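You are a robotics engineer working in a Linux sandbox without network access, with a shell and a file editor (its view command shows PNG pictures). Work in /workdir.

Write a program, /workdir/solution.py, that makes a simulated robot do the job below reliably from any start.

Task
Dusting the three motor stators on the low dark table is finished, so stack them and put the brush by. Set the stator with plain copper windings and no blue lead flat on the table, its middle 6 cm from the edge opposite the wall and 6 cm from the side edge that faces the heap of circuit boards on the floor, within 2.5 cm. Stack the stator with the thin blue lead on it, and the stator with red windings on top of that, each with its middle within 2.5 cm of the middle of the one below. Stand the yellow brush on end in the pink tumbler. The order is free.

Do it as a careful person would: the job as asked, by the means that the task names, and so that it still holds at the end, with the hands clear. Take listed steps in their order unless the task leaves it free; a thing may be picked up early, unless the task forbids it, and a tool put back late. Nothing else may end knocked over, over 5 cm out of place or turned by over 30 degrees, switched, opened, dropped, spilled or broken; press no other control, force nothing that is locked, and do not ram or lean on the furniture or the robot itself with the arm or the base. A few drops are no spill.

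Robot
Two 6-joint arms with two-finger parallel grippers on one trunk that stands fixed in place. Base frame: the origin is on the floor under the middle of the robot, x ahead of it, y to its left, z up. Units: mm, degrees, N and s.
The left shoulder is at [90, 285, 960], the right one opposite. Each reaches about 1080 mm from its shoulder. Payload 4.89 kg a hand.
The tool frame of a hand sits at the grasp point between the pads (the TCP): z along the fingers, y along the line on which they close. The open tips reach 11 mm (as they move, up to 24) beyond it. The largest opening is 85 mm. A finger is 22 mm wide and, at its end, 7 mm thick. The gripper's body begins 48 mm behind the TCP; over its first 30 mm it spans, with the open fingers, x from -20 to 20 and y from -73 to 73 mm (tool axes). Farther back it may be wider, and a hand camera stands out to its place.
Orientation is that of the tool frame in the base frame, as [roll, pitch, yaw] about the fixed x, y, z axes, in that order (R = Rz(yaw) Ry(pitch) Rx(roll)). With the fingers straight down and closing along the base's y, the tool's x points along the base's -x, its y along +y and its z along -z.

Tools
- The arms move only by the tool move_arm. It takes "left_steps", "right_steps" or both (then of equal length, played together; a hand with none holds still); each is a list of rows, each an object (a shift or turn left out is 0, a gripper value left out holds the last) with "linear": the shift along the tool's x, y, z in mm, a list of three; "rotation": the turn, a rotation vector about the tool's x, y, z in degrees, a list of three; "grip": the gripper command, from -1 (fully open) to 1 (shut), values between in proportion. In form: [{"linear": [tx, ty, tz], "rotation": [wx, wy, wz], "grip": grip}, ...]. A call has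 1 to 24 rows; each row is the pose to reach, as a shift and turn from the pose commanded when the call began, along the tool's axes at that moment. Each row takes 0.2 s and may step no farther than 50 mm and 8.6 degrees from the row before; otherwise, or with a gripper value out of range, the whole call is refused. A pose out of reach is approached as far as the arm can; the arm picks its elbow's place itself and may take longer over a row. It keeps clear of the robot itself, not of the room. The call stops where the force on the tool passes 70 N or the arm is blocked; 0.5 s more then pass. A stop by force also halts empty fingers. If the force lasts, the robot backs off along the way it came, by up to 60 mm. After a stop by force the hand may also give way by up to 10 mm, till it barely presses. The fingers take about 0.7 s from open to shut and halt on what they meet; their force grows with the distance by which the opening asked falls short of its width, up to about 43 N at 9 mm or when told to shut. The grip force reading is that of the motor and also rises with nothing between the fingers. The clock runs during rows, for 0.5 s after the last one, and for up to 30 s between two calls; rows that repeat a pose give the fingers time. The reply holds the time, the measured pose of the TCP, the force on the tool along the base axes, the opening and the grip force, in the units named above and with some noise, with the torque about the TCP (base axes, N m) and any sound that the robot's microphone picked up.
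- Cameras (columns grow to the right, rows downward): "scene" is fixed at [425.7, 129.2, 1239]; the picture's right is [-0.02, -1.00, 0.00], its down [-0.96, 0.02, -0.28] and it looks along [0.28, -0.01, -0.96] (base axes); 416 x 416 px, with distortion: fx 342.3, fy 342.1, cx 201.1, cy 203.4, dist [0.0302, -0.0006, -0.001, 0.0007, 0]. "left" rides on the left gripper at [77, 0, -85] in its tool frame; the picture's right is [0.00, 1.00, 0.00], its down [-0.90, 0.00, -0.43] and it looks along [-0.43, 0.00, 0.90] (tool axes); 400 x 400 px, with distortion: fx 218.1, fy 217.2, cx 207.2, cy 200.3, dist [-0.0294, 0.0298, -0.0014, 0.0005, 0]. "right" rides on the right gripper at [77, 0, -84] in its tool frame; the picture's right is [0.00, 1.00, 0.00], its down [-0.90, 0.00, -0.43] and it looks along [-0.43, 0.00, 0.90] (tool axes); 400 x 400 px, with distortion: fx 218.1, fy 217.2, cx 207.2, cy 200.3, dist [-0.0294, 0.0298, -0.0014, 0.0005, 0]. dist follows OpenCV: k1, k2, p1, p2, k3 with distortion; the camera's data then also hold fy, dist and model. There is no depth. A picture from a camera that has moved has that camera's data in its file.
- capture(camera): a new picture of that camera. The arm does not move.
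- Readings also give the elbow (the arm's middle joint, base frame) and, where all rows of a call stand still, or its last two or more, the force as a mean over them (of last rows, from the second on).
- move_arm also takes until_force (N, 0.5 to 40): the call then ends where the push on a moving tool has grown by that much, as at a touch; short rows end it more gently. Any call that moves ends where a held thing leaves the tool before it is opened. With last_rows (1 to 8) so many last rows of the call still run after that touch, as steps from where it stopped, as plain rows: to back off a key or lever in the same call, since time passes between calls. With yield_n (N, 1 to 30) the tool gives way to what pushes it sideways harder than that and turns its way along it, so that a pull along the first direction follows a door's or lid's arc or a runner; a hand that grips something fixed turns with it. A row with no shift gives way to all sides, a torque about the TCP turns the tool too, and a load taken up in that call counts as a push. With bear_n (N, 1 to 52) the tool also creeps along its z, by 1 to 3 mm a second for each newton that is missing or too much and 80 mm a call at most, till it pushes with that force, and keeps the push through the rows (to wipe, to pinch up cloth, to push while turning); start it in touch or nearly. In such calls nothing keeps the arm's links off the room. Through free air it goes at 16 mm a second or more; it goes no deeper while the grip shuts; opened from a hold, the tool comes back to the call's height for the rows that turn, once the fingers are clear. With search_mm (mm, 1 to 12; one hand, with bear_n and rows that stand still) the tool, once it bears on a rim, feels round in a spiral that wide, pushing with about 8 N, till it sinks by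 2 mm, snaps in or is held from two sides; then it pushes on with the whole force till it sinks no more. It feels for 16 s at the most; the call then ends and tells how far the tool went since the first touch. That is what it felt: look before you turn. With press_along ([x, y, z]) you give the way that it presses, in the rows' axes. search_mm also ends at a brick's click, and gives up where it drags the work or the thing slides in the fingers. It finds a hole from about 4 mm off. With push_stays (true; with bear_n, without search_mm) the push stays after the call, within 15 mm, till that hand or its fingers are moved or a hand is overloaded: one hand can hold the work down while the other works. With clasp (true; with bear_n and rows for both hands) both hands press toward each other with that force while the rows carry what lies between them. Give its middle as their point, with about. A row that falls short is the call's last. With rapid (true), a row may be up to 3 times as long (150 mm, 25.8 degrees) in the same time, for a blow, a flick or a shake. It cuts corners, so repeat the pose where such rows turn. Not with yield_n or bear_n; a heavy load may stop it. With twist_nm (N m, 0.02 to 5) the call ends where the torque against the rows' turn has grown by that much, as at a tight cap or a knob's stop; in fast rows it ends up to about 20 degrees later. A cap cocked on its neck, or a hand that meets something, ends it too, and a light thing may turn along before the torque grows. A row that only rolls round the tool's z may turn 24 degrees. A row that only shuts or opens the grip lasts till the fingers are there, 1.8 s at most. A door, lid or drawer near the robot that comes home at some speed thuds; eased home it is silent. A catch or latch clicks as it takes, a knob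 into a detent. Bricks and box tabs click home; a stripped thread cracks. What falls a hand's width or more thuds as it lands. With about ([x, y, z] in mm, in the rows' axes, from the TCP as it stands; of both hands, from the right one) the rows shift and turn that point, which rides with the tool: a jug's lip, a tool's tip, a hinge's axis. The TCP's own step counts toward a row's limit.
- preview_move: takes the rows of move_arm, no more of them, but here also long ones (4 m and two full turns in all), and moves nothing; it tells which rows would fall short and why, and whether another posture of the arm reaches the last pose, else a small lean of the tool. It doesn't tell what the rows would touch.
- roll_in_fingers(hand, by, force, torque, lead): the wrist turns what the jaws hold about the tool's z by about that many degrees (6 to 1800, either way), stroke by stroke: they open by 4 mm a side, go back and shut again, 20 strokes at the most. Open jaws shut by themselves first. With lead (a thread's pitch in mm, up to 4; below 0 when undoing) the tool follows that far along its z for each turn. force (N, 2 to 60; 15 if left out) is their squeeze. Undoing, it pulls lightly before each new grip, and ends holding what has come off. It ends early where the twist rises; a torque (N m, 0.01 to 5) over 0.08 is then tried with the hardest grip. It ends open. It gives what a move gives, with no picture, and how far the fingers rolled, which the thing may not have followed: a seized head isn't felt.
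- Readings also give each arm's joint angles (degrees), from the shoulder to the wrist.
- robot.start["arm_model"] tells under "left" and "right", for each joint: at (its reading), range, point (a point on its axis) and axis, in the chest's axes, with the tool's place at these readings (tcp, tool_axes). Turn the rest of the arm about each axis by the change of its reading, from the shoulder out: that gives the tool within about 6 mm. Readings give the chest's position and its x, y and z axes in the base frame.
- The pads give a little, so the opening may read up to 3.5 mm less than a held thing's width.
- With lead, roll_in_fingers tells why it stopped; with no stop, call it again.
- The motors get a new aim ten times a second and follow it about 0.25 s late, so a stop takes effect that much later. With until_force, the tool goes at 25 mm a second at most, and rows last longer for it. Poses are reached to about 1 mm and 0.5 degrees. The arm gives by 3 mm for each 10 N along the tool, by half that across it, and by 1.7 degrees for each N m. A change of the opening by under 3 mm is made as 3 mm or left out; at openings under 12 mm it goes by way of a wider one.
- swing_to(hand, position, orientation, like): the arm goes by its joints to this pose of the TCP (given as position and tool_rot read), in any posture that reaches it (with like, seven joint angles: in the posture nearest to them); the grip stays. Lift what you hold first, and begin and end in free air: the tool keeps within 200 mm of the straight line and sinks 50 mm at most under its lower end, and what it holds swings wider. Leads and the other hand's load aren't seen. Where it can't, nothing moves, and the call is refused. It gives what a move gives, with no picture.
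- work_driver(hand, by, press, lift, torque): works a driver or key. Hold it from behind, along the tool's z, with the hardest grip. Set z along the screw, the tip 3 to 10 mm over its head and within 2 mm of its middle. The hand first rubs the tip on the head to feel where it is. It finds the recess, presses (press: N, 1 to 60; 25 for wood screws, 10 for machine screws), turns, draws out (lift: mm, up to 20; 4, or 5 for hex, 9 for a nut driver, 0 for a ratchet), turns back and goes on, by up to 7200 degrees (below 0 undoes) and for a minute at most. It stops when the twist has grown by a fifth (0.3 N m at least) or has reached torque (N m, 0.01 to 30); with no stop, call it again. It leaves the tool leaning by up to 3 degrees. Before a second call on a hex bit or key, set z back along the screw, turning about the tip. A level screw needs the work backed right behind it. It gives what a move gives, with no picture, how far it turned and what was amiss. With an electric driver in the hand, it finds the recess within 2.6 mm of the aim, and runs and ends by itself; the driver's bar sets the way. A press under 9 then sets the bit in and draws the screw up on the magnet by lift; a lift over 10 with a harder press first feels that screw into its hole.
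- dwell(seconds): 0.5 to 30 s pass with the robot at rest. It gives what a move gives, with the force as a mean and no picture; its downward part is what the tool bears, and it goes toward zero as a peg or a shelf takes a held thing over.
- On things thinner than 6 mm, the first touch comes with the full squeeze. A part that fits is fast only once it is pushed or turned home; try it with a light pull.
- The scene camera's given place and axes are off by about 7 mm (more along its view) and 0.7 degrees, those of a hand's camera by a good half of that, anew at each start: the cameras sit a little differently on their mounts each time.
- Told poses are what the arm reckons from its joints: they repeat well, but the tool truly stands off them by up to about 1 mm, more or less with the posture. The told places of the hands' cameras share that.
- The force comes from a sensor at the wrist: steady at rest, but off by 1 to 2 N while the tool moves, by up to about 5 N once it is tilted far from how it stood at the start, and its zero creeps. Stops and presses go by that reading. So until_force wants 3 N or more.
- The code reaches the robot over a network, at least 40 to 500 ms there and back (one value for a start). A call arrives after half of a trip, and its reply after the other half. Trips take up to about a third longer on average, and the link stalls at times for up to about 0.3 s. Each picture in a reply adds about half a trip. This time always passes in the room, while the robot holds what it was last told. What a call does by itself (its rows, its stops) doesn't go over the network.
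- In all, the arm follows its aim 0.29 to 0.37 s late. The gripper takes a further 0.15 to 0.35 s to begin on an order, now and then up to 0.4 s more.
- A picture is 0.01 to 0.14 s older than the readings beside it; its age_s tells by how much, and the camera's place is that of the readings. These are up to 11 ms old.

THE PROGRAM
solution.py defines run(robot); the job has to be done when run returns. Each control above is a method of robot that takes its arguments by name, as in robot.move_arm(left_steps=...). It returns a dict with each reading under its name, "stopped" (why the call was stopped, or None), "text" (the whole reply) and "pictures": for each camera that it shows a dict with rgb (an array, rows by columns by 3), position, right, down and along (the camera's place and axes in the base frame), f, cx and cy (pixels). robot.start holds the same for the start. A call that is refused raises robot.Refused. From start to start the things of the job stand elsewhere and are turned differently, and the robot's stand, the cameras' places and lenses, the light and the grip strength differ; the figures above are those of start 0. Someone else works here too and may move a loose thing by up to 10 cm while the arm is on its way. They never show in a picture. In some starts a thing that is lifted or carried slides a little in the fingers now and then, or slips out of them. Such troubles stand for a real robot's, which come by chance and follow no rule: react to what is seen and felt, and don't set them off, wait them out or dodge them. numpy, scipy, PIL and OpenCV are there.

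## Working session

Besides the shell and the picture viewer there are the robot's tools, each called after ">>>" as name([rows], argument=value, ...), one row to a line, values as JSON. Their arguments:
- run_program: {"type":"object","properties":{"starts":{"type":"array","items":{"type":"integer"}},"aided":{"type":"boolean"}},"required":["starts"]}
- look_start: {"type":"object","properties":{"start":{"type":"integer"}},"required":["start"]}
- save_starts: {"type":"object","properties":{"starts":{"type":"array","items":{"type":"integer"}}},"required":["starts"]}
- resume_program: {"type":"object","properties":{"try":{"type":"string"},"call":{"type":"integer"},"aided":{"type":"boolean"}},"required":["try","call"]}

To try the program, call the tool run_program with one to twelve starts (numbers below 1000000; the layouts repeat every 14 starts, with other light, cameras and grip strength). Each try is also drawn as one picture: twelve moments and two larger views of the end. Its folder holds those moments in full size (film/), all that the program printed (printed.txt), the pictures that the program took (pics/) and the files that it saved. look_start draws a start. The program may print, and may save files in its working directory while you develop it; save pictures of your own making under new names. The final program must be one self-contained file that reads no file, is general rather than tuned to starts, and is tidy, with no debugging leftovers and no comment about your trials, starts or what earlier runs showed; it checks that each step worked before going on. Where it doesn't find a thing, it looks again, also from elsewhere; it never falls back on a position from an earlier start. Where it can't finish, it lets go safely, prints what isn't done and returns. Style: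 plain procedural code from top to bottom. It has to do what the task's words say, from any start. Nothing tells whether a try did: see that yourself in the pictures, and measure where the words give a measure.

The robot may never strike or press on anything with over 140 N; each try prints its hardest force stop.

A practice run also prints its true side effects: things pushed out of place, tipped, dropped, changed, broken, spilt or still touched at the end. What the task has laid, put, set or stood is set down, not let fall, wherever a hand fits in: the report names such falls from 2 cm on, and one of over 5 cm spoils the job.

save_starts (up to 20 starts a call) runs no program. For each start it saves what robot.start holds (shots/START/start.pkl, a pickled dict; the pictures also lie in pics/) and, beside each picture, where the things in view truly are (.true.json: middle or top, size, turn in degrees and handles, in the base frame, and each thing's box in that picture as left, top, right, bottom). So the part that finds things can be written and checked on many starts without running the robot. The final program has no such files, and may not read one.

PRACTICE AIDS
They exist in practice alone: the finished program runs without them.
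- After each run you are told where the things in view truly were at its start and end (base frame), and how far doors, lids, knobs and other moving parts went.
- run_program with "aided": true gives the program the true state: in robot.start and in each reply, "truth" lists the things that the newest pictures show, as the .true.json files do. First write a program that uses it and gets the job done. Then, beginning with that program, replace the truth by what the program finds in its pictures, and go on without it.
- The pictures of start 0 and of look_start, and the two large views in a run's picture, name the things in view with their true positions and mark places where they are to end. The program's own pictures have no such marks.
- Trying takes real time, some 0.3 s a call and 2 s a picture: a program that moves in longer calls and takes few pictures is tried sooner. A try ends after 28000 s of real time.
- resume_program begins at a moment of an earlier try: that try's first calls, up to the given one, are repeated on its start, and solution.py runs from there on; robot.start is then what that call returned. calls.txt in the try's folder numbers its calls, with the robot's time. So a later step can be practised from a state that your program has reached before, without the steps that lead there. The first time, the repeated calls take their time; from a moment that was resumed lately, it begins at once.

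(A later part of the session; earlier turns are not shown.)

```bash
cd /workdir && cat src/a_base.py src/b_arm.py src/f_plan.py
```

```text
"""Stack the three stators near the table's corner and stand the brush in the tumbler.

The program surveys the table with a hand camera, makes the one move that is due, and surveys again,
until the pictures show the job done. Lengths are in mm, angles in degrees, places in the base frame.
A pose is a pair (position, rotation matrix) of a hand's tool frame.
"""
import itertools

import cv2
import numpy as np
from scipy.optimize import least_squares, minimize
from scipy.spatial.transform import Rotation

UP = np.array([0.0, 0.0, 1.0])
SIDE = {"left": 1, "right": -1}
CAMERA_ON_TOOL = np.array([77.0, 0.0, -85.0])
FULL_GAP = 85.0
BLOCKED = 1000.0  # a plan that costs this much is never tried
MOST_MOVES = 20

TABLE_SIDE = 400.0
TABLE_HEIGHT = 300.0
FROM_EDGES = 60.0
TRAVEL_HEIGHT = TABLE_HEIGHT + 220

TUMBLER_HEIGHT = 98.0
TUMBLER_RADIUS = 33.0

BRUSH_LENGTH = 160.0
BRUSH_GRIP = 32.0  # from the tail
BRUSH_WIDTH = 13.0  # at the grip, between its thin and its broad side
BRUSH_GAP = 40.0  # the opening with which the fingers come and go
BRUSH_OUTLINES = {  # distances from the tail, and half widths there
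    "flat": ((0, 16, 40, 70, 90, 128, 140, 160), (2, 7, 8.5, 6.5, 12.5, 13, 15, 14)),
    "on edge": ((0, 16, 160), (2, 4.5, 5.5)),
}

# The stators from the bottom of the stack up.
#   width: over the flats of the core        radius, redness: of the upper ring of windings
#   bolts: from the axis to the bolt holes   top, ring, core: heights of its top, that ring and the core's face
#   seat: the height at which the next stator rests on it
STATORS = {
    "copper": dict(width=62, bolts=36.5, radius=30.4, redness=0.05, top=52, ring=44, core=37, seat=48),
    "blue": dict(width=56, bolts=33.0, radius=27.0, redness=0.03, top=48, ring=37, core=34, seat=45),
    "red": dict(width=56, bolts=33.0, radius=28.0, redness=0.21, top=38, ring=34, core=28, seat=36),
}
STATOR_GRIP = 32.0  # over the underside
STATOR_CORNER = 41.0  # from the axis


# ---------------------------------------------------------------- geometry

def rot(axes, degrees):
    return Rotation.from_euler(axes, degrees, degrees=True).as_matrix()


def turn_by(vector):
    return Rotation.from_rotvec(vector).as_matrix()


def unit(v):
    return v / max(np.linalg.norm(v), 1e-9)


def ramp(x, low, high):
    """0 at low, 1 at high, and level beyond both."""
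    return np.clip((x - low) / (high - low), 0, 1)


def heading(degrees):
    """The level unit vector, or vectors, at this bearing."""
    a = np.radians(degrees)
    return np.stack([np.cos(a), np.sin(a), 0 * a], -1)


def bearing(v):
    return np.degrees(np.arctan2(v[1], v[0]))


def apart(a, b):
    """The level distance of a point, or of each of an array of points, from b."""
    a = np.asarray(a)
    return np.hypot(a[..., 0] - b[0], a[..., 1] - b[1])


def at_height(p, z):
    return np.array([p[0], p[1], z])


def swing(a, b):
    """The shortest turn from direction a to direction b, as a rotation vector in radians."""
    axis = np.cross(a, b)
    return unit(axis) * np.arctan2(np.linalg.norm(axis), a @ b)


def plane_grid(centre, yaw, half, cell):
    """A level square of points that reaches half its side each way from the centre."""
    steps = np.arange(-half, half + cell / 2, cell)
    return centre + steps[:, None, None] * heading(yaw) + steps[None, :, None] * heading(yaw + 90)


def circles(centre, radii, count=48):
    """Points on level circles, one row for each radius."""
    return centre + np.array(radii, float)[:, None, None] * heading(np.arange(count) * 360 / count)


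def downward(yaw, lean=0.0, roll=0.0):
    """Fingers down and leaning toward yaw, closing across it; at roll 0 the camera is behind them."""
    return rot("z", yaw) @ rot("y", -lean) @ np.diag([-1.0, 1.0, -1.0]) @ rot("z", roll)


def gripper_parts(gap):
    """The gripper as convex parts (arrays of corners) in the tool frame: its body, the pads and the knuckles."""
    half = gap / 2
    tip = np.sqrt(57.5 ** 2 - (half - 5.7) ** 2) - 33
    pad = (half, tip), (half + 8, tip), (half, tip - 38), (half + 15, tip - 38)
    knuckle = (half - 6, tip - 38), (half + 30, tip - 46), (68, -85), (6, -75)
    parts = [[(x, y, z) for x, z in ((-20, -48), (20, -48), (-38, -75), (38, -75)) for y in (-42, 42)]]
    for side in (-1, 1):
        parts.append([(x, side * y, z) for x in (-11, 11) for y, z in pad])
        parts.append([(x, side * y, z) for x in (-20, 20) for y, z in knuckle])
    return [np.array(part, float) for part in parts]


def hand_points(gap):
    """Points all over the gripper, its camera and the wrist, in the tool frame."""
    camera = (35, 97), (-22, 22), (-115, -70)
    flange = (-45, 45), (-45, 45), (-160, -80)
    wrist = (-60, 60), (-60, 60), (-300, -160)
    boxes = [np.array(list(itertools.product(*spans)), float) for spans in (camera, flange, wrist)]
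    return np.array([a + (b - a) * share for part in gripper_parts(gap) + boxes
                     for a, b in itertools.combinations(part, 2) for share in np.linspace(0, 1, 5)])


def clearance(job, pose, points, things):
    """The least room between points on the tool and the wall or upright cylinders (x, y, radius, top)."""
    points, table = pose[0] + points @ pose[1].T, job["table"]
    room = TABLE_SIDE / 2 + 15 - ((points - table["centre"]) @ heading(table["yaw"])).max()
    for x, y, radius, top in things:
        room = min(room, np.maximum(apart(points, (x, y)) - radius, points[:, 2] - top).min())
    return room


def from_edges(job, points):
    """How far inside the table's outline points lie."""
    local = (points - job["table"]["centre"]) @ rot("z", job["table"]["yaw"])
    return TABLE_SIDE / 2 - np.abs(local[..., :2]).max(-1)


# ---------------------------------------------------------------- the arms

def pose_of(job, hand):
    reading = job["reading"]
    return np.array(reading[hand + "_position"], float), rot("xyz", reading[hand + "_tool_rot"])


def height_of(job, hand):
    return job["reading"][hand + "_position"][2]


def gap_of(job, hand):
    return job["reading"][hand + "_finger_gap"]


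def shoulder(hand):
    """Where the arm's first two axes meet."""
    return np.array([60.0, 420.0 * SIDE[hand], 960.0])


def facing(hand, target):
    """The tool's yaw over a target at which the arm's last joint is in the middle of its range."""
    return bearing(target - shoulder(hand)) + 10 * SIDE[hand]


def posture(hand, pose):
    """The arm's stretch, its shoulder's angle and its last joint's angle at a pose."""
    p, R = pose
    wrist = p - 242 * R[:, 2] - shoulder(hand)
    azimuth = bearing(wrist) + SIDE[hand] * np.degrees(np.arcsin(134 / max(np.hypot(*wrist[:2]), 134)))
    link = unit(np.cross(R[:, 2], heading(azimuth + 90)))
    out, down = (wrist - 100 * link) @ heading(azimuth), 100 * link[2] - wrist[2]
    stretch = np.hypot(out, down)
    bend = np.arccos(min(1.0, (425 ** 2 + stretch ** 2 - 392 ** 2) / (2 * 425 * stretch)))
    roll = np.arctan2(np.cross(R[:, 0], link) @ R[:, 2], -R[:, 0] @ link)
    return stretch, 90 + np.degrees(np.arctan2(down, out) - bend), np.degrees(roll)


def slack(hand, pose):
    """How far inside the arm's reach a pose lies; below 0 it is outside."""
    stretch, lift, roll = posture(hand, pose)
    return min(815 - stretch, 4 * (112 - lift), 3 * (172 - abs(roll)))


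def route(hand, start, goals, step, turn):
    """Poses through the goals in even steps, rolling the way that the last joint allows."""
    poses = []
    for goal in goals:
        (p0, R0), (p1, R1) = start, goal
        tip = swing(R0[:, 2], R1[:, 2])
        roll = bearing(((turn_by(tip) @ R0).T @ R1)[:, 0])
        roll += 360 * round((posture(hand, goal)[2] - posture(hand, start)[2] - roll) / 360)
        n = int(max(np.linalg.norm(p1 - p0) / step, np.hypot(roll, np.degrees(np.linalg.norm(tip))) / turn)) + 1
        for share in np.arange(1, n + 1) / n:
            poses.append((p0 + (p1 - p0) * share, turn_by(tip * share) @ R0 @ rot("z", roll * share)))
        start = goal
    return poses


def as_rows(start, poses):
    """Poses as rows of move_arm."""
    rows, last = [], np.zeros(3)
    for p, R in poses:
        turn = np.degrees(Rotation.from_matrix(start[1].T @ R).as_rotvec())
        last = turn - 360 * unit(turn) if np.linalg.norm(turn - last) > 180 else turn
        rows.append({"linear": (start[1].T @ (p - start[0])).tolist(), "rotation": last.tolist()})
    return rows


def move(job, hand, goal, step=45.0, gap=None, **options):
    """Go straight to a pose. Returns why the arm stopped on the way, or None once it is there."""
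    for _ in range(12):
        start = pose_of(job, hand)
        poses = route(hand, start, [goal], step, 8.0) + [goal]
        rows = as_rows(start, poses[:22])
        if gap is not None:
            rows = [dict(row, grip=1 - 2 * gap / FULL_GAP) for row in rows]
        job["reading"] = job["robot"].move_arm(**{hand + "_steps": rows}, **options)
        if job["reading"]["stopped"]:
            return job["reading"]["stopped"]
        (p, R), wanted = pose_of(job, hand), poses[len(rows) - 1]
        if np.linalg.norm(p - wanted[0]) > 10 or np.trace(R.T @ wanted[1]) < 2.99:
            break
        if len(poses) <= 23:
            return None
    return "the pose is out of reach"


def set_gap(job, hand, gap):
    job["reading"] = job["robot"].move_arm(**{hand + "_steps": [{"grip": 1 - 2 * gap / FULL_GAP}] * 2})


def travel(job, hand, goal, gap=None):
    """Take an empty hand to a pose by way of the free air over the table. Returns what move returns."""
    ways = [(at_height(p, TRAVEL_HEIGHT), R) for p, R in (pose_of(job, hand), goal) if p[2] < TRAVEL_HEIGHT - 10]
    for way in ways + [goal]:
        stopped = move(job, hand, way, gap=gap if height_of(job, hand) > TRAVEL_HEIGHT - 15 else None)
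        if stopped:
            return stopped
    return None


def park(job, hand):
    home = np.array([540.0, 450.0 * SIDE[hand], 680.0])
    if np.linalg.norm(pose_of(job, hand)[0] - home) > 20:
        travel(job, hand, (home, downward(0)), FULL_GAP)


def take_turn(job, hand):
    """Clear the table of the other arm."""
    park(job, "left" if hand == "right" else "right")


def in_reach(job, hand, goals):
    """Whether the arm can go through the goals from where it is, with the other arm out of the way."""
    take_turn(job, hand)
    start = pose_of(job, hand)
    rows = as_rows(start, route(hand, start, goals, 1000, 60))
    try:
        return "every row is in reach" in job["robot"].preview_move(**{hand + "_steps": rows})["text"]
    except job["robot"].Refused:
        return False


def lower(job, hand, expected, lowest, force):
    """Lower the hand gently till it, or what it holds, comes to rest. A touch over the expected height is retried."""
    for _ in range(3):
        p, R = pose_of(job, hand)
        stopped = move(job, hand, (at_height(p, lowest), R), step=1.7, until_force=force)
        touched = stopped and "left the tool" not in stopped and "reach" not in stopped
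        if not touched or not expected + 6 <= height_of(job, hand) <= p[2] - 4:
            return


def holds(job, hand, width):
    return width - 6 < gap_of(job, hand) < width + 6


def carry(job, hand, width, poses, raised_by=0.0):
    """Go through the poses with a thing in the fingers. False if the arm is stopped or the thing is lost."""
    for p, R in poses:
        if move(job, hand, (p + raised_by * UP, R), step=25) or not holds(job, hand, width):
            return False
    return True


def let_go(job, hand, gap):
    """Open the fingers and lift them clear."""
    set_gap(job, hand, gap)
    p, R = pose_of(job, hand)
    move(job, hand, (p + np.clip(TRAVEL_HEIGHT - p[2], 0, 70) * UP, R), step=20)


# ---------------------------------------------------------------- planning

def obstacles(scene, but=()):
    """The tall things as upright cylinders (x, y, radius, top), without the stators at the places given."""
    things = []
    for kind, stator in scene["stators"].items():
        if all(apart(stator["centre"], place) > 30 for place in but):
            things.append((*stator["centre"][:2], STATOR_CORNER, stator["foot"] + STATORS[kind]["top"]))
    if scene["rim"] is not None:
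        things.append((*scene["rim"][:2], TUMBLER_RADIUS, scene["rim"][2]))
    if scene["standing brush"] is not None:
        things.append((*scene["standing brush"][:2], 20, TABLE_HEIGHT + BRUSH_LENGTH))
    return things


def highest(things):
    return max([top for *_, top in things], default=TABLE_HEIGHT)


def nearest(things, place):
    """The level distance from a place to the nearest of the things."""
    return min([apart(place, thing) - thing[2] for thing in things], default=TABLE_SIDE)


def cheapest_first(plans):
    return sorted(plans, key=lambda plan: plan["cost"])


def stretch_cost(hand, pose):
    return 400 * ramp(slack(hand, pose), 20, -20) ** 2


def strain(job, hand, pose, points, things):
    """A pose's cost: 0 with room and reach to spare, 100 where either runs out, BLOCKED with a thing in the way."""
    room = clearance(job, pose, points, things)
    return 200 * ramp(room, 14, -14) + stretch_cost(hand, pose) + (BLOCKED if room < -8 else 0)


def times_failed(job, pose):
    return sum(np.linalg.norm(p - pose[0]) < 8 and abs(R[:, 1] @ pose[1][:, 1]) > 0.9 for p, R in job["failed grasps"])


def under_fingers(points, pose, inner, gap):
    """How many of the points lie where the fingers come down, from inner outward on both sides."""
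    local = np.abs((points - pose[0]) @ rot("z", bearing(pose[1][:, 1])))
    return np.sum((local[:, 1] < 15) & (local[:, 0] > inner) & (local[:, 0] < gap / 2 + 14))


def stator_grasps(job, scene, stator):
    """Ways to take a stator by two flats of its core, with their costs."""
    width, foot = STATORS[stator["kind"]]["width"], at_height(stator["centre"], stator["foot"])
    things, grasps = obstacles(scene, [foot]), []
    clutter = scene["clutter"] if stator["foot"] < TABLE_HEIGHT + 20 else np.zeros((0, 3))
    for spare in (22, 14):
        gap = width + spare
        points = hand_points(gap)
        for quarter, lean, offset in itertools.product(range(4), (0, -12, -24), (0, -9, 9)):
            yaw = stator["yaw"] + 90 * quarter
            pose = foot + STATOR_GRIP * UP + offset * heading(yaw), downward(yaw, lean)
            cost = (0.5 * abs(lean) + 2 * abs(offset) + 2 * (22 - spare) + 50 * times_failed(job, pose)
                    + 130 * ramp(under_fingers(stator["lead"], pose, width / 2, gap), 0, 4)
                    + 1.5 * under_fingers(clutter, pose, width / 2 + 6, gap))
            for hand in SIDE:
                grasps.append({"hand": hand, "pose": pose, "gap": gap, "points": points,
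                               "cost": cost + strain(job, hand, pose, points, things) + 5 * (hand == "right")})
    return cheapest_first(grasps)


def stator_placings(job, grasp, foot, target, things):
    """Ways to set a gripped stator down at the target. On a stack it stops aside first, to show the one below."""
    (p, R), hand, plans = grasp["pose"], grasp["hand"], []
    for turn in range(-180, 180, 15):
        down, aside = (target + rot("z", turn) @ (p - foot), rot("z", turn) @ R), np.zeros(3)
        cost = grasp["cost"] + 0.08 * abs(turn) + strain(job, hand, down, grasp["points"], things)
        if target[2] > TABLE_HEIGHT + 20:
            aside = 86 * heading(bearing(down[1][:, 1]) - 90)
            cost += (60 * ramp(from_edges(job, target + aside), 120, 0)
                     + 20 * ramp(nearest(things, target + aside), 60, 30)
                     + stretch_cost(hand, (down[0] + aside, down[1])))
        plans.append(dict(grasp, cost=cost, down=down, aside=aside))
    return plans


def plan_transfer(job, scene, stator, target):
    """The best grasp, and the lowest clear way, for setting a stator's underside down at the target; or None."""
    foot = at_height(stator["centre"], stator["foot"])
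    things, plans = obstacles(scene, [foot, target]), []
    for grasp in stator_grasps(job, scene, stator)[:40]:
        plans += stator_placings(job, grasp, foot, target, things)
    for plan in cheapest_first(plans)[:30]:
        hand, (p, R), (q, Q) = plan["hand"], plan["pose"], plan["down"]
        load = np.vstack([plan["points"], (circles(foot, [STATOR_CORNER], 16)[0] - p) @ R])
        for height in max(foot[2] + 18, TABLE_HEIGHT + 45) + np.arange(0, 150, 10):
            lifted, beside = (p + (height - foot[2]) * UP, R), (q + plan["aside"] + (height - target[2]) * UP, Q)
            if all(clearance(job, pose, load, things) > 6 for pose in route(hand, lifted, [beside], 15, 15)):
                break
        ways = [(p + 150 * UP, R), (p, R), lifted, beside, (q - 6 * UP, Q)]
        if plan["cost"] < BLOCKED and in_reach(job, hand, ways):
            note("plan", plan["hand"], plan["cost"], p, Rotation.from_matrix(R).as_euler("xyz", degrees=True), plan["gap"], beside[0], height, bearing(Q[:, 1]) - 90)
            return dict(plan, lifted=lifted, beside=beside)
    return None


def free_spot(job, scene, stator):
    """A bare place near a stator where it is out of the way."""
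    clutter, centre = scene["clutter"], stator["centre"]
    clutter = clutter[(apart(clutter, centre) > 48) & (from_edges(job, clutter) > 15)]
    vacated = [centre] if stator["foot"] < TABLE_HEIGHT + 20 else []
    things = obstacles(scene, vacated) + [(*job["goal"][:2], STATOR_CORNER + 10, TABLE_HEIGHT)]
    spots, costs = plane_grid(job["table"]["centre"], job["table"]["yaw"], TABLE_SIDE / 2 - 50, 10).reshape(-1, 3), []
    for spot in spots:
        room = nearest(things, spot)
        costs.append(3 * np.sum(apart(clutter, spot) < 50) + 4 * max(75 - room, 0) + 20 * max(55 - room, 0)
                     + max(70 - from_edges(job, spot), 0) + 0.1 * apart(spot, centre))
    return spots[np.argmin(costs)]


def upright_pose(held, tip, azimuth, tilt):
    """The pose that holds the brush with its bristles' end at tip and its tail tilted toward the azimuth."""
    tail, along = held_line(held)
    R = downward(azimuth, held[2] - tilt)
    return tip - R @ (tail + BRUSH_LENGTH * along), R


def plan_insertion(job, scene, hand, held, rim):
    """The best way to stand the held brush in the tumbler: two poses to look from, one over it and one down in it."""
    points, things = hand_points(BRUSH_GAP), obstacles(dict(scene, rim=None))
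    top, plans = highest(obstacles(scene)) + 25, []
    for turn, tilt in itertools.product(range(-45, 46, 15), (8, 14, 2, -6, -14)):
        azimuth = facing(hand, rim) + turn
        floor = at_height(rim, TABLE_HEIGHT + 4) - 0.8 * tilt * heading(azimuth)
        looks = [at_height(rim, top) - 120 * heading(azimuth + side) for side in (33, -33)]
        poses = [upright_pose(held, tip, azimuth, tilt) for tip in looks + [at_height(floor, top), floor]]
        cost = (max(strain(job, hand, pose, points, things) for pose in poses)
                + 0.2 * abs(turn) + abs(tilt - 8) - 0.1 * min(slack(hand, poses[3]), 60))
        plans.append({"cost": cost, "looks": poses[:2], "over": poses[2], "down": poses[3],
                      "azimuth": azimuth, "tilt": tilt})
    return cheapest_first(plans)[0]


def brush_grasps(job, scene):
    """Ways to take the brush by its handle, as deep in the fingers as the table allows, with their costs."""
    x, things, grasps = scene["lying brush"]["x"].copy(), obstacles(scene), []
    if x[2] < TABLE_HEIGHT + 13 and abs(x[4]) < 5 and scene["lying brush"]["lies"] == "flat":
        x[2], x[4] = TABLE_HEIGHT + 5, 0
    tail, along = brush_line(x)
    points, shut = hand_points(BRUSH_GAP), np.vstack(gripper_parts(BRUSH_WIDTH + 3))
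    for lean in range(30, 70, 5):
        R = downward(x[3], lean + x[4], 180)
        for depth in range(7, 34):
            pose = tail + BRUSH_GRIP * along - depth * R[:, 2], R
            corners = pose[0] + shut @ R.T
            if not np.any((corners[:, 2] < TABLE_HEIGHT + 1) & (from_edges(job, corners) > -6)):
                break
        held = np.array([BRUSH_GRIP, depth, 90.0 - lean])
        for hand in SIDE:
            plan = plan_insertion(job, scene, hand, held, scene["rim"])
            cost = (strain(job, hand, pose, points, things) + 0.7 * abs(lean - 38) + 3 * depth
                    + 5 * (hand == "right") + 30 * times_failed(job, pose))
            grasps.append(dict(plan, hand=hand, pose=pose, held=held, brush=x, cost=plan["cost"] + cost))
    return cheapest_first(grasps)


def plan_brush(job, scene):
    """The best grasp on the brush, and the poses that bring it in over the table and upright; or None."""
    top, over_stators = highest(obstacles(scene)) + 25, highest(obstacles(dict(scene, rim=None))) + 35
    for plan in brush_grasps(job, scene):
        p, R = plan["pose"]
        middle = (p + scene["rim"] + 2 * job["table"]["centre"]) / 4
        inward = unit(at_height(middle, p[2]) - p) * ramp(from_edges(job, p), 40, 0)
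        low = max(over_stators, p[2] + 60)
        lifts = [p + 12 * UP, at_height(p + 50 * inward, low), at_height((p + middle) / 2, max(top, low))]
        upright = upright_pose(plan["held"], at_height(middle, top), plan["azimuth"], plan["tilt"])
        ways = [(lift, R) for lift in lifts] + [upright]
        whole = [(p + 100 * UP, R), (p, R), *ways, plan["over"], plan["down"]]
        if plan["cost"] < 300 and in_reach(job, plan["hand"], whole):
            note("brush plan", plan["hand"], plan["cost"], plan["held"], plan["azimuth"], plan["tilt"])
            return dict(plan, ways=ways)
    return None
```

```bash
cd /workdir && cat src/c_pic.py src/d_find.py src/e_look.py
```

```text
# ---------------------------------------------------------------- pictures

def project(pic, points):
    """The pixels at which a picture shows points in the room."""
    d = (np.asarray(points, float) - pic["at"]) @ pic["axes"]
    depth = np.maximum(d[..., 2], 1.0)
    x, y = np.clip(d[..., 0] / depth, -3, 3), np.clip(d[..., 1] / depth, -3, 3)
    k1, k2, p1, p2, k3 = pic["dist"]
    r2 = np.minimum(x * x + y * y, 3.0)
    g = 1 + r2 * (k1 + r2 * (k2 + r2 * k3))
    u = pic["f"] * (x * g + 2 * p1 * x * y + p2 * (r2 + 2 * x * x)) + pic["cx"]
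    v = pic["fy"] * (y * g + p1 * (r2 + 2 * y * y) + 2 * p2 * x * y) + pic["cy"]
    return np.stack([u, v], -1).astype(np.float32)


def sight_lines(pic, pixels):
    """Unit rays through the pixels, in the camera's own axes."""
    lens = np.array([[pic["f"], 0, pic["cx"]], [0, pic["fy"], pic["cy"]], [0, 0, 1]])
    flat = cv2.undistortPoints(np.array(pixels, float).reshape(-1, 1, 2), lens, np.array(pic["dist"], float))[:, 0]
    rays = np.column_stack([flat, np.ones(len(flat))])
    return rays / np.linalg.norm(rays, axis=1, keepdims=True)


def sample(pic, layer, points):
    """A layer of the picture at a two-dimensional array of points in the room."""
    pixels = project(pic, points)
    return cv2.remap(pic[layer], pixels[..., 0], pixels[..., 1], cv2.INTER_LINEAR)


def blend(pics, layer, points):
    """The layer's mean over the pictures that show each point, and how many do."""
    seen = [sample(pic, "seen", points) for pic in pics]
    total = sum(sample(pic, layer, points) * weight for pic, weight in zip(pics, seen))
    return total / np.maximum(sum(seen), 0.01), sum(seen)


def mean_at(pics, layer, points, unseen=0.0):
    """The layer's mean over all points and pictures; where none of them is in sight, the value unseen."""
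    value, count = blend(pics, layer, points)
    return float((value * count).sum() + unseen) / float(count.sum() + 1)


def blur(image, sigma):
    return cv2.GaussianBlur(image, (0, 0), sigma)


def shrink(mask, size):
    return cv2.erode(mask, np.ones((size, size), np.uint8))


def place_camera(pic, mount):
    """Put the camera's told place and axes right by the shift and turn (tool axes) that it has on its mount."""
    told = np.array([pic["right"], pic["down"], pic["along"]], float).T
    tool = pic["tool"][1]
    return dict(pic, at=pic["position"] + tool @ mount[:3], axes=turn_by(tool @ np.radians(mount[3:])) @ told)


def prepare(job, camera, raw):
    """A picture with its camera's place, its logarithm and a mask of what the gripper leaves in sight."""
    tool = pose_of(job, camera) if camera in SIDE else (np.zeros(3), np.eye(3))
    pic = place_camera(dict(raw, tool=tool), job["mount"].get(camera, np.zeros(6)))
    pic["log"] = np.log(raw["rgb"].astype(np.float32) + 8)
    seen = np.ones(raw["rgb"].shape[:2], np.uint8)
    if camera in SIDE:
        for part in gripper_parts(gap_of(job, camera)):
            corners = project(pic, tool[0] + part @ tool[1].T).astype(np.int32)
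            cv2.fillConvexPoly(seen, cv2.convexHull(corners), 0)
    pic["seen"] = cv2.erode(seen, np.ones((5, 5), np.uint8), borderValue=0).astype(np.float32)
    return pic


def table_colour(pics, table):
    grid = plane_grid(table["centre"], table["yaw"], TABLE_SIDE / 2 - 10, 5)
    return np.median(np.concatenate([sample(pic, "log", grid)[sample(pic, "seen", grid) > 0.9] for pic in pics]), 0)


def add_colours(pic, reference):
    """The picture with layers that tell how much each pixel looks like a material, against the table's colour."""
    log = pic["log"] - reference
    light, red, amber = log.mean(2), blur(log[..., 0] - log[..., 1], 0.6), blur(log[..., 1] - log[..., 2], 0.6)
    return dict(pic, light=light, red=red, amber=amber,
                copper=ramp(red, 0.08, 0.18) * ramp(amber, 0.03, 0.1) * ramp(amber - red, 0.4, 0.25),
                yellow=ramp(amber - red, 0.3, 0.55) * ramp(red, -0.2, -0.1),
                brush=ramp(amber - red, 0.14, 0.3) * ramp(red, -0.25, -0.15),
                blue=ramp(amber, -0.2, -0.35),
                green=ramp(red, -0.3, -0.45) * ramp(amber, -0.1, 0.0),
                pink=ramp(np.hypot(red - 0.02, amber), 0.1, 0.05) * ramp(light, -0.7, -0.3),
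                unlike=np.maximum(ramp(np.hypot(red + 0.02, amber), 0.08, 0.14), ramp(np.abs(light - 0.1), 0.4, 0.6)))


def capture(job, hand):
    pic = prepare(job, hand, job["robot"].capture(camera=hand)["pictures"][hand])
    return add_colours(pic, job["colour"][hand]) if hand in job["colour"] else pic


# ---------------------------------------------------------------- the table and the cameras' mounts

def fit_table(pics, centre, yaws, span, cell):
    """The square of the table's size, within span of the centre, with a dark inside and the clearest four edges."""
    side, fits = int(round(TABLE_SIDE / cell)), []
    inner = slice(side // 2, -side // 2)
    for yaw in yaws:
        grid = plane_grid(centre, yaw, TABLE_SIDE / 2 + span, cell)
        across, along, dark, count = 0, 0, 0, 0.3
        for pic in pics:
            seen, image = shrink(sample(pic, "seen", grid), 7), sample(pic, "log", grid)
            light = image.mean(2, keepdims=True)
            image = blur(cv2.medianBlur(light + 3 * (image - light), 5), 1.0)
            gx, gy = (np.linalg.norm(np.gradient(image, axis=a), axis=2) for a in (0, 1))
            across = across + seen * np.tanh(np.maximum(gx - 2 * gy, 0) * 6)
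            along = along + seen * np.tanh(np.maximum(gy - 2 * gx, 0) * 6)
            dark = dark + seen * (light[..., 0] < np.log(125))
            count = count + seen
        across = np.sqrt(np.abs(cv2.blur(across / count, (side, 1))[:, inner]))
        along = np.sqrt(np.abs(cv2.blur(along / count, (1, side))[inner]))
        dark = cv2.blur(dark / count, (side, side))[inner, inner]
        score = (across[side:] + across[:-side] + along[:, side:] + along[:, :-side]) / 4 + 0.5 * dark
        i, j = np.unravel_index(score.argmax(), score.shape)
        fits.append({"score": score[i, j], "yaw": yaw, "centre": grid[inner, inner][i, j]})
    return max(fits, key=lambda fit: fit["score"])


def shared_features(pics):
    """For each two pictures, the rays to the features that both show."""
    sift, features, pairs = cv2.SIFT_create(contrastThreshold=0.02), {}, []
    for i, pic in enumerate(pics):
        grey = np.uint8(np.clip((pic["log"].mean(2) - 2.5) * 82, 0, 255))
        points, marks = sift.detectAndCompute(grey, shrink(np.uint8(pic["seen"]), 15))
        if len(points) > 9:
            features[i] = sight_lines(pic, cv2.KeyPoint_convert(points) - 0.25), marks
    for i, j in itertools.combinations(features, 2):
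        matches = cv2.BFMatcher().knnMatch(features[i][1], features[j][1], k=2)
        good = [m for m, second in matches if m.distance < 0.75 * second.distance]
        pairs.append((i, features[i][0][[m.queryIdx for m in good]], j, features[j][0][[m.trainIdx for m in good]]))
    return pairs


def ray_misses(a, rays_a, b, rays_b):
    """By how many pixels matched rays of two cameras miss each other."""
    rays_a, rays_b, base = rays_a @ a["axes"].T, rays_b @ b["axes"].T, unit(b["at"] - a["at"])
    across_a, across_b = np.cross(base, rays_a), np.cross(base, rays_b)
    return a["f"] * (across_a * rays_b).sum(1) / np.sqrt((across_a ** 2 + across_b ** 2).sum(1) + 1e-9)


def mounted(pics, x, depth):
    """The pictures with the camera shifted by x[:2] and by depth along the tool's axes, and turned by x[2:]."""
    return [place_camera(pic, np.insert(x, 2, depth)) for pic in pics]


def mount_misses(x, depth, pics, pairs, tolerance):
    """What speaks against a mount: the rays that miss each other, and its distance from the told one."""
    cameras = mounted(pics, x, depth)
    misses = [np.tanh(ray_misses(cameras[i], a, cameras[j], b) / tolerance) for i, a, j, b in pairs]
    return np.concatenate(misses + [x / (8, 8, 1, 1, 1)])


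def calibrate(pics, table):
    """How a hand's camera sits on its mount, and the table as that camera then sees it.

    Rays to shared features have to meet, and the table's outline has to come out at its size.
    """
    pairs, x, depth = shared_features(pics), np.zeros(5), 0.0
    coarse_to_fine = ((5.0, range(-16, 17, 4), (-3, -1.5, 0, 1.5, 3)),
                      (2.0, range(-4, 5, 2), (-0.7, 0, 0.7)),
                      (0.8, (-1, 0, 1), (-0.3, 0, 0.3)))
    for tolerance, shifts, turns in coarse_to_fine:
        x = least_squares(mount_misses, x, args=(depth, pics, pairs, tolerance)).x
        yaws = table["yaw"] + np.array(turns)
        fits = [fit_table(mounted(pics, x, depth + shift), table["centre"], yaws, 50, 2) for shift in shifts]
        best = np.argmax([fit["score"] for fit in fits])
        table, depth = fits[best], depth + shifts[best]
    return np.insert(x, 2, depth), table


def heap_side(pics, table):
    """1 if the green circuit boards lie on the floor to the table's left, -1 if to its right, 0 if none are seen."""
    green = {}
    for side in (1, -1):
        floor = at_height(table["centre"] + side * 550 * heading(table["yaw"] + 90), 20)
        green[side] = blend(pics, "green", plane_grid(floor, table["yaw"], 330, 10))[0].mean()
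    return max(green, key=green.get) if abs(green[1] - green[-1]) > 0.005 else 0


def clutter_map(pics, table):
    """The points of the table, on a grid of 2 mm, that look unlike the bare top in every picture."""
    grid = plane_grid(table["centre"] + 10 * UP, table["yaw"], TABLE_SIDE / 2, 2)
    unlike = np.min([np.maximum(sample(pic, "unlike", grid), 1 - sample(pic, "seen", grid)) for pic in pics], 0)
    return grid[cv2.morphologyEx(unlike, cv2.MORPH_OPEN, np.ones((2, 2), np.uint8)) > 0.5]


# ---------------------------------------------------------------- finding the stators

def climb(score, start, step):
    """The nearby maximum of a score, and its value."""
    options = {"initial_simplex": np.vstack([start, start + step * np.eye(len(start))]), "xatol": 0.2, "fatol": 1e-3}
    result = minimize(lambda x: -score(x), start, method="Nelder-Mead", options=options)
    return result.x, -result.fun


def ring_kernel(inner, outer, cell, half):
    """A filter that takes the mean between two radii."""
    radius = np.linalg.norm(plane_grid(np.zeros(3), 0, half, cell), axis=2)
    ring = np.float32((radius >= inner) & (radius <= outer))
    return ring / ring.sum()


def ring_score(pics, centre, radius):
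    """How well a level ring of windings with this outer radius fits the pictures."""
    return (mean_at(pics, "copper", circles(centre, radius - np.arange(1, 9, 2)))
            - mean_at(pics, "copper", circles(centre, radius + np.arange(1, 9, 2)), 0.5))


def find_rings(pics, centre, half, heights):
    """Centres of the rings of windings that the pictures agree on, the clearest first."""
    inside, outside = ring_kernel(16, 26, 3, 42), ring_kernel(33, 42, 3, 42)
    needed, scores = min(len(pics), 2), []
    for z in heights:
        copper, count = blend(pics, "copper", plane_grid(at_height(centre, z), 0, half + 42, 3))
        agreed = copper ** 2 * ramp(count, needed - 1, needed)
        scores.append((cv2.filter2D(agreed, -1, inside) - cv2.filter2D(copper, -1, outside))[14:-14, 14:-14])
    scores, grid, rings = np.array(scores), plane_grid(centre, 0, half, 3), []
    while scores.max() > 0.3 and len(rings) < 8:
        k, i, j = np.unravel_index(scores.argmax(), scores.shape)
        rings.append(at_height(grid[i, j], heights[k]))
        scores[:, apart(grid, grid[i, j]) < 45] = 0
    return rings


def mismatch(ring, kind):
    """How unlike a stator of this kind a ring is: by its size, its hue and the blue lead beside it."""
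    size = (ring["radius"] - STATORS[kind]["radius"]) / 1.5
    hue = (ring["redness"] - STATORS[kind]["redness"]) / 0.04
    return size ** 2 + hue ** 2 - (3 * ramp(ring["blueness"], 0.0005, 0.003) if kind == "blue" else 0)


def find_stators(pics, table):
    """The stators whose upper windings are in sight, by kind. A stator's foot is the height of its underside."""
    rings = []
    for guess in find_rings(pics, table["centre"], TABLE_SIDE / 2, TABLE_HEIGHT + np.arange(26, 150, 6)):
        x, score = climb(lambda x: ring_score(pics, x[:3], x[3]), np.append(guess, 28.0), 3.0)
        centre, radius = x[:3], x[3]
        if score > 0.4 and 23 < radius < 35 and all(apart(centre, ring["centre"]) > 40 for ring in rings):
            band, round_about = circles(centre, (17, 20, 23)), circles(centre + 3 * UP, np.arange(30, 56, 3), 90)
            rings.append({"centre": centre, "radius": radius, "score": score,
                          "redness": mean_at(pics, "red", band) - mean_at(pics, "amber", band),
                          "blueness": blend(pics, "blue", round_about)[0].mean()})
    rings = sorted(rings, key=lambda ring: -ring["score"])[:len(STATORS)]
    kinds = min(itertools.permutations(STATORS, len(rings)), key=lambda kinds: sum(map(mismatch, rings, kinds)))
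    return {kind: dict(ring, kind=kind, foot=max(ring["centre"][2] - STATORS[kind]["ring"], TABLE_HEIGHT))
            for ring, kind in zip(rings, kinds)}


def follow_ring(pic, kind, expected, half):
    """The ring of a stator near where it is expected, at the expected height; None if none is there."""
    z, radius = expected[2], STATORS[kind]["radius"]
    guesses = find_rings([pic], expected, half, [z])
    if not guesses:
        return None
    x, score = climb(lambda x: ring_score([pic], at_height(x, z), radius), guesses[0][:2], 3.0)
    return at_height(x, z) if score > 0.4 else None


def slide_ring(pic, kind, start, shifts):
    """Which of the shifts from start puts a held stator's ring where the picture shows it, and how well it fits."""
    scores = [ring_score([pic], start + shift, STATORS[kind]["radius"]) for shift in shifts]
    return shifts[np.argmax(scores)], max(scores)


def fit_core(pics, centre, reach):
    """The yaw of the core's flats and how sure it is, from the four dark bolt holes that lie reach from its middle."""
    cell = 0.75
    grid, holes, count = plane_grid(centre, 0, 64 * cell, cell), 0, 0.01
    for pic in pics:
        light, seen = blur(sample(pic, "light", grid), 1.7), shrink(sample(pic, "seen", grid), 9)
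        around = [np.roll(light, np.rint(4.6 * heading(a)[:2]).astype(int), (0, 1)) for a in range(0, 360, 45)]
        spot = np.minimum.reduce([around[k] + around[k + 4] for k in range(4)]) / 2 - light
        bare = 1 - blur(sample(pic, "copper", grid), 1.5)
        holes, count = holes + seen * bare * np.tanh(np.maximum(spot, 0) * 6), count + seen
    holes, fits = np.sqrt(blur(holes / count, 1.0) + 0.01), {}
    for yaw in range(0, 90, 2):
        corners = np.rint(64 + reach / cell * heading(yaw + 45 + np.arange(4) * 90)[:, :2]).astype(int)
        fits[yaw] = np.mean([holes[i - 7:i + 8, j - 7:j + 8] for i, j in corners], 0).max()
    best = max(fits, key=fits.get)
    return best, fits[best] - max(fit for yaw, fit in fits.items() if abs((yaw - best + 45) % 90 - 45) > 16)


# ---------------------------------------------------------------- finding the tumbler and the brush

def find_tumbler(pics, centre, half):
    """The middle of the tumbler's rim at the height of centre, and its score: a round edge about a pink inside."""
    cell, margin = 2, 21
    grid = plane_grid(centre, 0, half + margin * cell, cell)
    edges, pink, count = 0, 0, 0.3
    for pic in pics:
        seen, slope = shrink(sample(pic, "seen", grid) * (1 - sample(pic, "brush", grid)), 3), 0
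        for layer, weight in (("light", 1), ("red", 9), ("amber", 9)):
            gx, gy = np.gradient(blur(sample(pic, layer, grid), 1 / cell), cell)
            slope = slope + weight * (gx + 1j * gy) ** 2
        edges = edges + seen * slope / (np.abs(slope) + 0.02 ** 2)
        pink, count = pink + seen * sample(pic, "pink", grid), count + seen
    offsets = plane_grid(np.zeros(3), 0, margin * cell, cell)
    rim = ring_kernel(TUMBLER_RADIUS - 3.5, TUMBLER_RADIUS + 1.5, cell, margin * cell)
    rim = rim * np.exp(2j * np.arctan2(offsets[..., 1], offsets[..., 0]))
    inside = ring_kernel(0, TUMBLER_RADIUS - 5, cell, margin * cell)
    roundness = sum(cv2.filter2D(part(edges / count), -1, part(rim)) for part in (np.real, np.imag))
    pinkness = ramp(cv2.filter2D(pink, -1, inside) / cv2.filter2D(count, -1, inside), 0.1, 0.4)
    score = (roundness * pinkness)[margin:-margin, margin:-margin]
    i, j = np.unravel_index(score.argmax(), score.shape)
    return grid[i + margin, j + margin], score[i, j]


def brush_line(x):
    """The tail and the long axis of a brush that lies with its middle at x[:3], the yaw x[3] and the rise x[4]."""
    along = heading(x[3]) * np.cos(np.radians(x[4])) + UP * np.sin(np.radians(x[4]))
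    return x[:3] - along * BRUSH_LENGTH / 2, along


def brush_strips(x, lies, stations, shares, extras):
    """Lines of points along a lying brush, each off its axis by a share of its half width and an extra distance."""
    tail, along = brush_line(x)
    across = np.outer(shares, np.interp(stations, *BRUSH_OUTLINES[lies])) + np.reshape(extras, (-1, 1))
    return tail + stations[:, None] * along + across[..., None] * heading(x[3] + 90)


def brush_score(pics, x, lies):
    """How well the outline of a lying brush, and the ends of its yellow part, fit the pictures."""
    whole, middle = np.arange(18.0, BRUSH_LENGTH, 3), (-0.7, 0, 0.7)
    inside = mean_at(pics, "brush", brush_strips(x, lies, whole, (-1, 0, 1), (1.5, 0, -1.5)))
    beside = mean_at(pics, "brush", brush_strips(x, lies, whole, (-1, -1, 1, 1), (-5, -2, 2, 5)))
    beyond = mean_at(pics, "brush", brush_strips(x, lies, BRUSH_LENGTH + np.arange(2.0, 9, 3), middle, 0))
    yellow = mean_at(pics, "yellow", brush_strips(x, lies, np.r_[17:32, 113:128], middle, 0))
    not_yellow = mean_at(pics, "yellow", brush_strips(x, lies, np.r_[1:16, 129:144], middle, 0))
    return (2 * (inside - 0.9 * beside - 0.1 * beyond) + (yellow - not_yellow)) / 3


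def find_lying_brush(pics, table):
    """The best fit of the brush to the yellow patches on the table, on other things or across the tumbler."""
    fits = [{"score": 0.0}]
    for height in (7, 35, TUMBLER_HEIGHT + 5):
        grid = plane_grid(table["centre"] + height * UP, table["yaw"], TABLE_SIDE / 2 + 100, 2)
        yellow, count = blend(pics, "yellow", grid)
        _, labels, stats, _ = cv2.connectedComponentsWithStats(np.uint8((yellow > 0.55) & (count > 1.5)))
        areas = stats[:, cv2.CC_STAT_AREA]
        for label in [k for k in np.argsort(-areas)[1:3] if areas[k] > 100]:
            middle = grid[labels == label].mean(0)
            yaw = bearing(np.linalg.svd(grid[labels == label] - middle, full_matrices=False)[2][0])
            for way, lies in itertools.product((yaw, yaw + 180), BRUSH_OUTLINES):
                x, score = climb(lambda x: brush_score(pics, x, lies), np.append(middle, (way, 0)), 5.0)
                fits.append({"x": x, "lies": lies, "score": score})
    return max(fits, key=lambda fit: fit["score"])


def find_standing_brush(pics, rim):
    """The top of the line out of the tumbler's mouth that looks most like the brush's handle, and its score."""
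    places = plane_grid(np.zeros(3), 0, 30, 3).reshape(-1, 3)
    places = places[np.linalg.norm(places, axis=1) <= 30]
    lines = rim + np.array([np.vstack([places * (1 + spread * rise) for spread in (0, 0.008, 0.016)]) + rise * UP
                            for rise in range(6, 40, 4)])
    shown, count = blend(pics, "brush", lines)
    scores = (shown ** 2 * ramp(count, 1, 2)).mean(0)
    return lines[-1, scores >= 0.9 * scores.max()].mean(0), scores.max()


def held_line(held):
    """The held brush's tail and long axis in the tool frame.

    held is where it is gripped, from the tail; how far that is beyond the TCP; and its angle from the tool's z.
    """
    along = rot("y", held[2]) @ UP
    return held[1] * UP - held[0] * along, along


def held_misses(held, expected, outline, eye, seen, edge):
    """What speaks against a way of holding the brush: the angles at which its marks are seen, and the expected way."""
    (tail, along), stations = held_line(held), (16, 130, BRUSH_LENGTH)
    marks = tail + np.outer(stations, along) + np.outer(np.interp(stations, *outline), np.cross((0, 1, 0), along)) - eye
    angles = np.minimum(np.degrees(np.arctan2(marks[:, 0], marks[:, 2])), edge)
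    return np.append((angles - seen) / (0.7, 0.5, 0.8), (held - expected) / (6, 2.5, 20))


def fit_held_brush(pic, expected, gap):
    """How the brush sits in the fingers, from both ends of its yellow part and its tip; None if that is unclear."""
    p, R = pic["tool"]
    eye, angles, ends = (pic["at"] - p) @ R, np.arange(-65, 20, 0.2), {}
    fan = [(eye[0], y, eye[2]) + 110 * heading(angles)[:, [1, 2, 0]] for y in np.linspace(-4.5, 4.5, 7)]
    fan = p + np.array(fan) @ R.T
    for layer in ("brush", "yellow"):
        total = np.cumsum(np.percentile(sample(pic, layer, fan), 65, axis=0) - 0.4)
        first, last = divmod(np.triu(total - total[:, None]).argmax(), len(total))
        ends[layer] = angles[first], angles[last]
    seen = ends["brush"][0], ends["yellow"][1], ends["brush"][1]
    picture_edge = angles[project(pic, fan[3])[:, 1] >= 0].max()
    side_view = BRUSH_OUTLINES["flat" if gap < BRUSH_WIDTH else "on edge"]
    fit = least_squares(held_misses, expected, args=(expected, side_view, eye, seen, picture_edge))
    note("held", fit.x, fit.cost)
    return fit.x if fit.cost < 12 else None


def goes_into_tumbler(pic, rim):
    """Whether the held brush is seen in the tumbler's mouth and ends at its near lip, instead of passing in front."""
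    p, R = pic["tool"]
    middle = at_height(rim + ((p - rim) @ R[:, 1]) * R[:, 1], rim[2])
    toward_camera = heading(bearing(R[:, 1]) - 90) * np.sign(np.cross(R[:, 1], UP) @ (pic["at"] - rim))
    mouth, beyond = (sample(pic, "brush", middle + np.outer(TUMBLER_RADIUS + spots, toward_camera)[None]).mean()
                     for spots in (np.arange(-30, -5), np.arange(5, 15)))
    note("hidden", mouth, beyond)
    return mouth > 0.3 > beyond

# ---------------------------------------------------------------- looking round

def viewpoint(job, hand, eye, target, yaw):
    """A pose that shows the target clear of the fingers, from the eye or as near it as the arm and the wall allow."""
    points, back = hand_points(FULL_GAP), unit(at_height(shoulder(hand), eye[2]) - eye)
    for pull in range(0, 600, 10):
        place = eye + pull * back
        R = turn_by(swing(-UP, unit(target - place))) @ downward(yaw, -12)
        pose = place - R @ CAMERA_ON_TOOL, R
        if slack(hand, pose) > 20 and clearance(job, pose, points, []) > 25:
            break
    return pose


def survey(job, hand, centre, skew=0.0):
    """Pictures of the table from all round and, to tell how the camera sits, two from side by side."""
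    take_turn(job, hand)
    ahead = facing(hand, centre)
    around = [(yaw, -115 * heading(yaw) + 410 * UP) for yaw in ahead + skew + np.array([-125, -45, 45, 125])]
    abreast = [(ahead, side * 130 * heading(ahead + 90) - 60 * heading(ahead) + 320 * UP) for side in (1, -1)]
    views = around[:2] + abreast + around[2:]
    if posture(hand, pose_of(job, hand))[2] < 0:
        views.reverse()
    pics = []
    for yaw, eye in views:
        target = at_height(centre + 0.45 * eye, centre[2])
        travel(job, hand, viewpoint(job, hand, centre + eye, target, yaw), FULL_GAP)
        pics.append(capture(job, hand))
    return pics


def locate_table(job):
    """Find the table roughly within the arms' reach: in the first pictures, or else in those of both hands."""
    middle_of_reach, yaws = np.array([700.0, 0.0, TABLE_HEIGHT]), range(-20, 21, 4)
    pics = [prepare(job, camera, raw) for camera, raw in job["robot"].start["pictures"].items()]
    job["table"] = fit_table(pics, middle_of_reach, yaws, 400, 5)
    if job["table"]["score"] <= 0.75:
        over = job["table"]["centre"] + 100 * UP
        pics = survey(job, "right", over) + survey(job, "left", over)
        job["table"] = fit_table(pics, middle_of_reach, yaws, 400, 5)


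def set_up_camera(job, hand):
    """Measure a hand camera's mount and colour cast, and the table. Returns its pictures, or None without a table."""
    for skew in (0, 20, -20):
        pics = survey(job, hand, job["table"]["centre"], skew)
        mount, table = calibrate(pics, job["table"])
        if table["score"] > 0.85:
            job["table"], job["mount"][hand], job["colour"][hand] = table, mount, table_colour(pics, table)
            return [add_colours(place_camera(pic, mount), job["colour"][hand]) for pic in pics]
    return None


def find_goal(job, pics):
    """Where the stack goes: in the table's corner away from the wall and toward the heap. None without a heap."""
    table, side = job["table"], heap_side(pics, job["table"])
    for hand in SIDE:
        side = side or heap_side(survey(job, hand, table["centre"] + 100 * UP, 20), table)
    corner = side * heading(table["yaw"] + 90) - heading(table["yaw"])
    return table["centre"] + (TABLE_SIDE / 2 - FROM_EDGES) * corner if side else None


def read_scene(job, pics):
    """What the pictures of a survey show; None stands for a thing that they don't."""
    table = job["table"]
    rim, rim_score = find_tumbler(pics, table["centre"] + TUMBLER_HEIGHT * UP, TABLE_SIDE / 2)
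    standing, standing_score = find_standing_brush(pics, rim)
    lying = find_lying_brush(pics, table)
    note("scene", rim, rim_score, standing_score, lying.get("x", np.zeros(5)), lying["score"], lying.get("lies"), [(k, s["centre"], s["radius"], s["score"], s["redness"], s["blueness"] * 100) for k, s in find_stators(pics, table).items()], standing)
    return {"stators": find_stators(pics, table),
            "clutter": clutter_map(pics, table),
            "rim": rim if rim_score > 0.35 else None,
            "standing brush": standing if rim_score > 0.35 and standing_score > 0.7 else None,
            "lying brush": lying if lying["score"] > 0.55 else None}


def inspect_stator(job, stator):
    """Look at a stator from close by for its exact place, the yaw of its flats and its lead. None if it has gone."""
    size, centre, pics = STATORS[stator["kind"]], stator["centre"], []
    hand = "left" if slack("left", (centre + 160 * UP, downward(facing("left", centre)))) > -20 else "right"
    take_turn(job, hand)
    for turn in (60, -60, 0):
        side = facing(hand, centre) + turn
        travel(job, hand, viewpoint(job, hand, centre - 50 * heading(side) + 220 * UP, centre, side))
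        pics.append(capture(job, hand))
        if len(pics) < 2:
            continue
        centre, score = climb(lambda x: ring_score(pics, x, size["radius"]), stator["centre"], 3.0)
        if score < 0.45:
            return None
        foot = centre[2] - size["ring"]
        foot = foot if foot > TABLE_HEIGHT + 9 else TABLE_HEIGHT
        yaw, sureness = fit_core(pics, at_height(centre, foot + size["core"]), size["bolts"])
        note("inspect", stator["kind"], centre, score, foot, yaw, sureness)
        if sureness > 0.1:
            break
    round_about = circles(centre + 6 * UP, np.arange(30, 58, 2), 120)
    lead = round_about[(blend(pics, "blue", round_about)[0] > 0.3) & (stator["kind"] == "blue")]
    return dict(stator, centre=at_height(centre, foot + size["ring"]), foot=foot, yaw=yaw, lead=lead)
```

```bash
cd /workdir && cat btrack.py; ls runs/018_start0 runs/018_start0/pics | head -120; sed -n 78,125p runs/018_start0/calls.txt | cut -c1-220
```

```text
import pickle,sys,re
for d in sys.argv[1:]:
    print('==',d)
    log=pickle.load(open(d+'/log.pkl','rb')); last=None; o=[]
    for i,(n,kw,r) in enumerate(log):
        if 'left_position' in r: rd=r
        for t in r.get('truth',[]) or []:
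            if t['name']=='yellow brush':
                k=(tuple(round(v) for v in t['centre']),round(t['yaw']),t['tilt'])
                if last is None or max(abs(a-b) for a,b in zip(k[0],last[0]))>3: o.append('%d:%s y%d t%d'%(i,k[0],k[1],k[2])); last=k
    print(' | '.join(o[:14]))
    L=[l.strip() for l in open(d+'/notes.txt')]
    o=[]
    for l in L:
        if l.startswith('scene'): l='S '+' '.join(l.split()[5:12])
        elif not re.match('brush|INJ|held|look|in |hidden',l): continue
        if not o or o[-1][:20]!=l[:20]: o.append(l[:62])
    print(' | '.join(o[:18]))
runs/018_start0:
cal2.pkl
calls.txt
film
film.png
log.pkl
notes.txt
pics
printed.txt
solution.py

runs/018_start0/pics:
000_left.json
000_left.png
000_right.json
000_right.png
000_scene.json
000_scene.png
004_right.json
004_right.png
006_right.json
006_right.png
009_right.json
009_right.png
011_right.json
011_right.png
013_right.json
013_right.png
016_right.json
016_right.png
020_left.json
020_left.png
023_left.json
023_left.png
025_left.json
025_left.png
027_left.json
027_left.png
030_left.json
030_left.png
032_left.json
032_left.png
036_right.json
036_right.png
039_right.json
039_right.png
042_right.json
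042_right.png
044_right.json
044_right.png
046_right.json
046_right.png
049_right.json
049_right.png
053_left.json
053_left.png
056_left.json
056_left.png
058_left.json
058_left.png
060_left.json
060_left.png
063_left.json
063_left.png
065_left.json
065_left.png
068_left.json
068_left.png
070_left.json
070_left.png
073_left.json
073_left.png
075_left.json
075_left.png
077_left.json
077_left.png
080_left.json
080_left.png
084_right.json
084_right.png
086_right.json
086_right.png
088_right.json
088_right.png
091_right.json
091_right.png
093_right.json
093_right.png
095_right.json
095_right.png
101_left.json
101_left.png
121_left.json
121_left.png
123_left.json
123_left.png
125_left.json
125_left.png
127_left.json
127_left.png
130_left.json
130_left.png
132_left.json
132_left.png
138_left.json
138_left.png
147_left.json
147_left.png
152_left.json
152_left.png
155_left.json
155_left.png
160_left.json
160_left.png
163_left.json
163_left.png
168_left.json
168_left.png
171_left.json
171_left.png
78 147.3 s move_arm
79 147.4 s preview_move
80 152.6 s move_arm
81 154.3 s move_arm
82 154.5 s capture
83 158.0 s move_arm
84 159.7 s move_arm
85 160.9 s move_arm
86 162.6 s move_arm
87 164.2 s move_arm
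88 169.3 s move_arm
89 170.5 s move_arm
90 175.6 s move_arm
91 177.2 s move_arm
92 178.9 s move_arm
93 181.5 s move_arm
94 183.2 s move_arm
95 185.0 s move_arm
96 186.7 s move_arm
97 189.1 s move_arm
98 189.2 s capture
99 192.3 s move_arm
100 192.4 s capture
101 194.7 s move_arm
102 194.8 s capture
103 196.8 s move_arm
104 197.0 s capture
105 199.2 s move_arm
106 199.4 s capture
107 202.6 s move_arm
108 202.8 s capture
109 208.6 s preview_move
110 213.8 s move_arm
111 217.6 s move_arm
112 219.3 s move_arm
113 219.5 s capture
114 222.9 s move_arm
115 224.5 s move_arm
116 225.7 s move_arm
117 227.4 s move_arm
118 228.9 s move_arm
119 234.1 s move_arm
120 236.3 s move_arm
121 236.4 s capture
122 238.5 s move_arm
123 243.7 s move_arm
124 245.9 s move_arm
125 246.1 s capture
```

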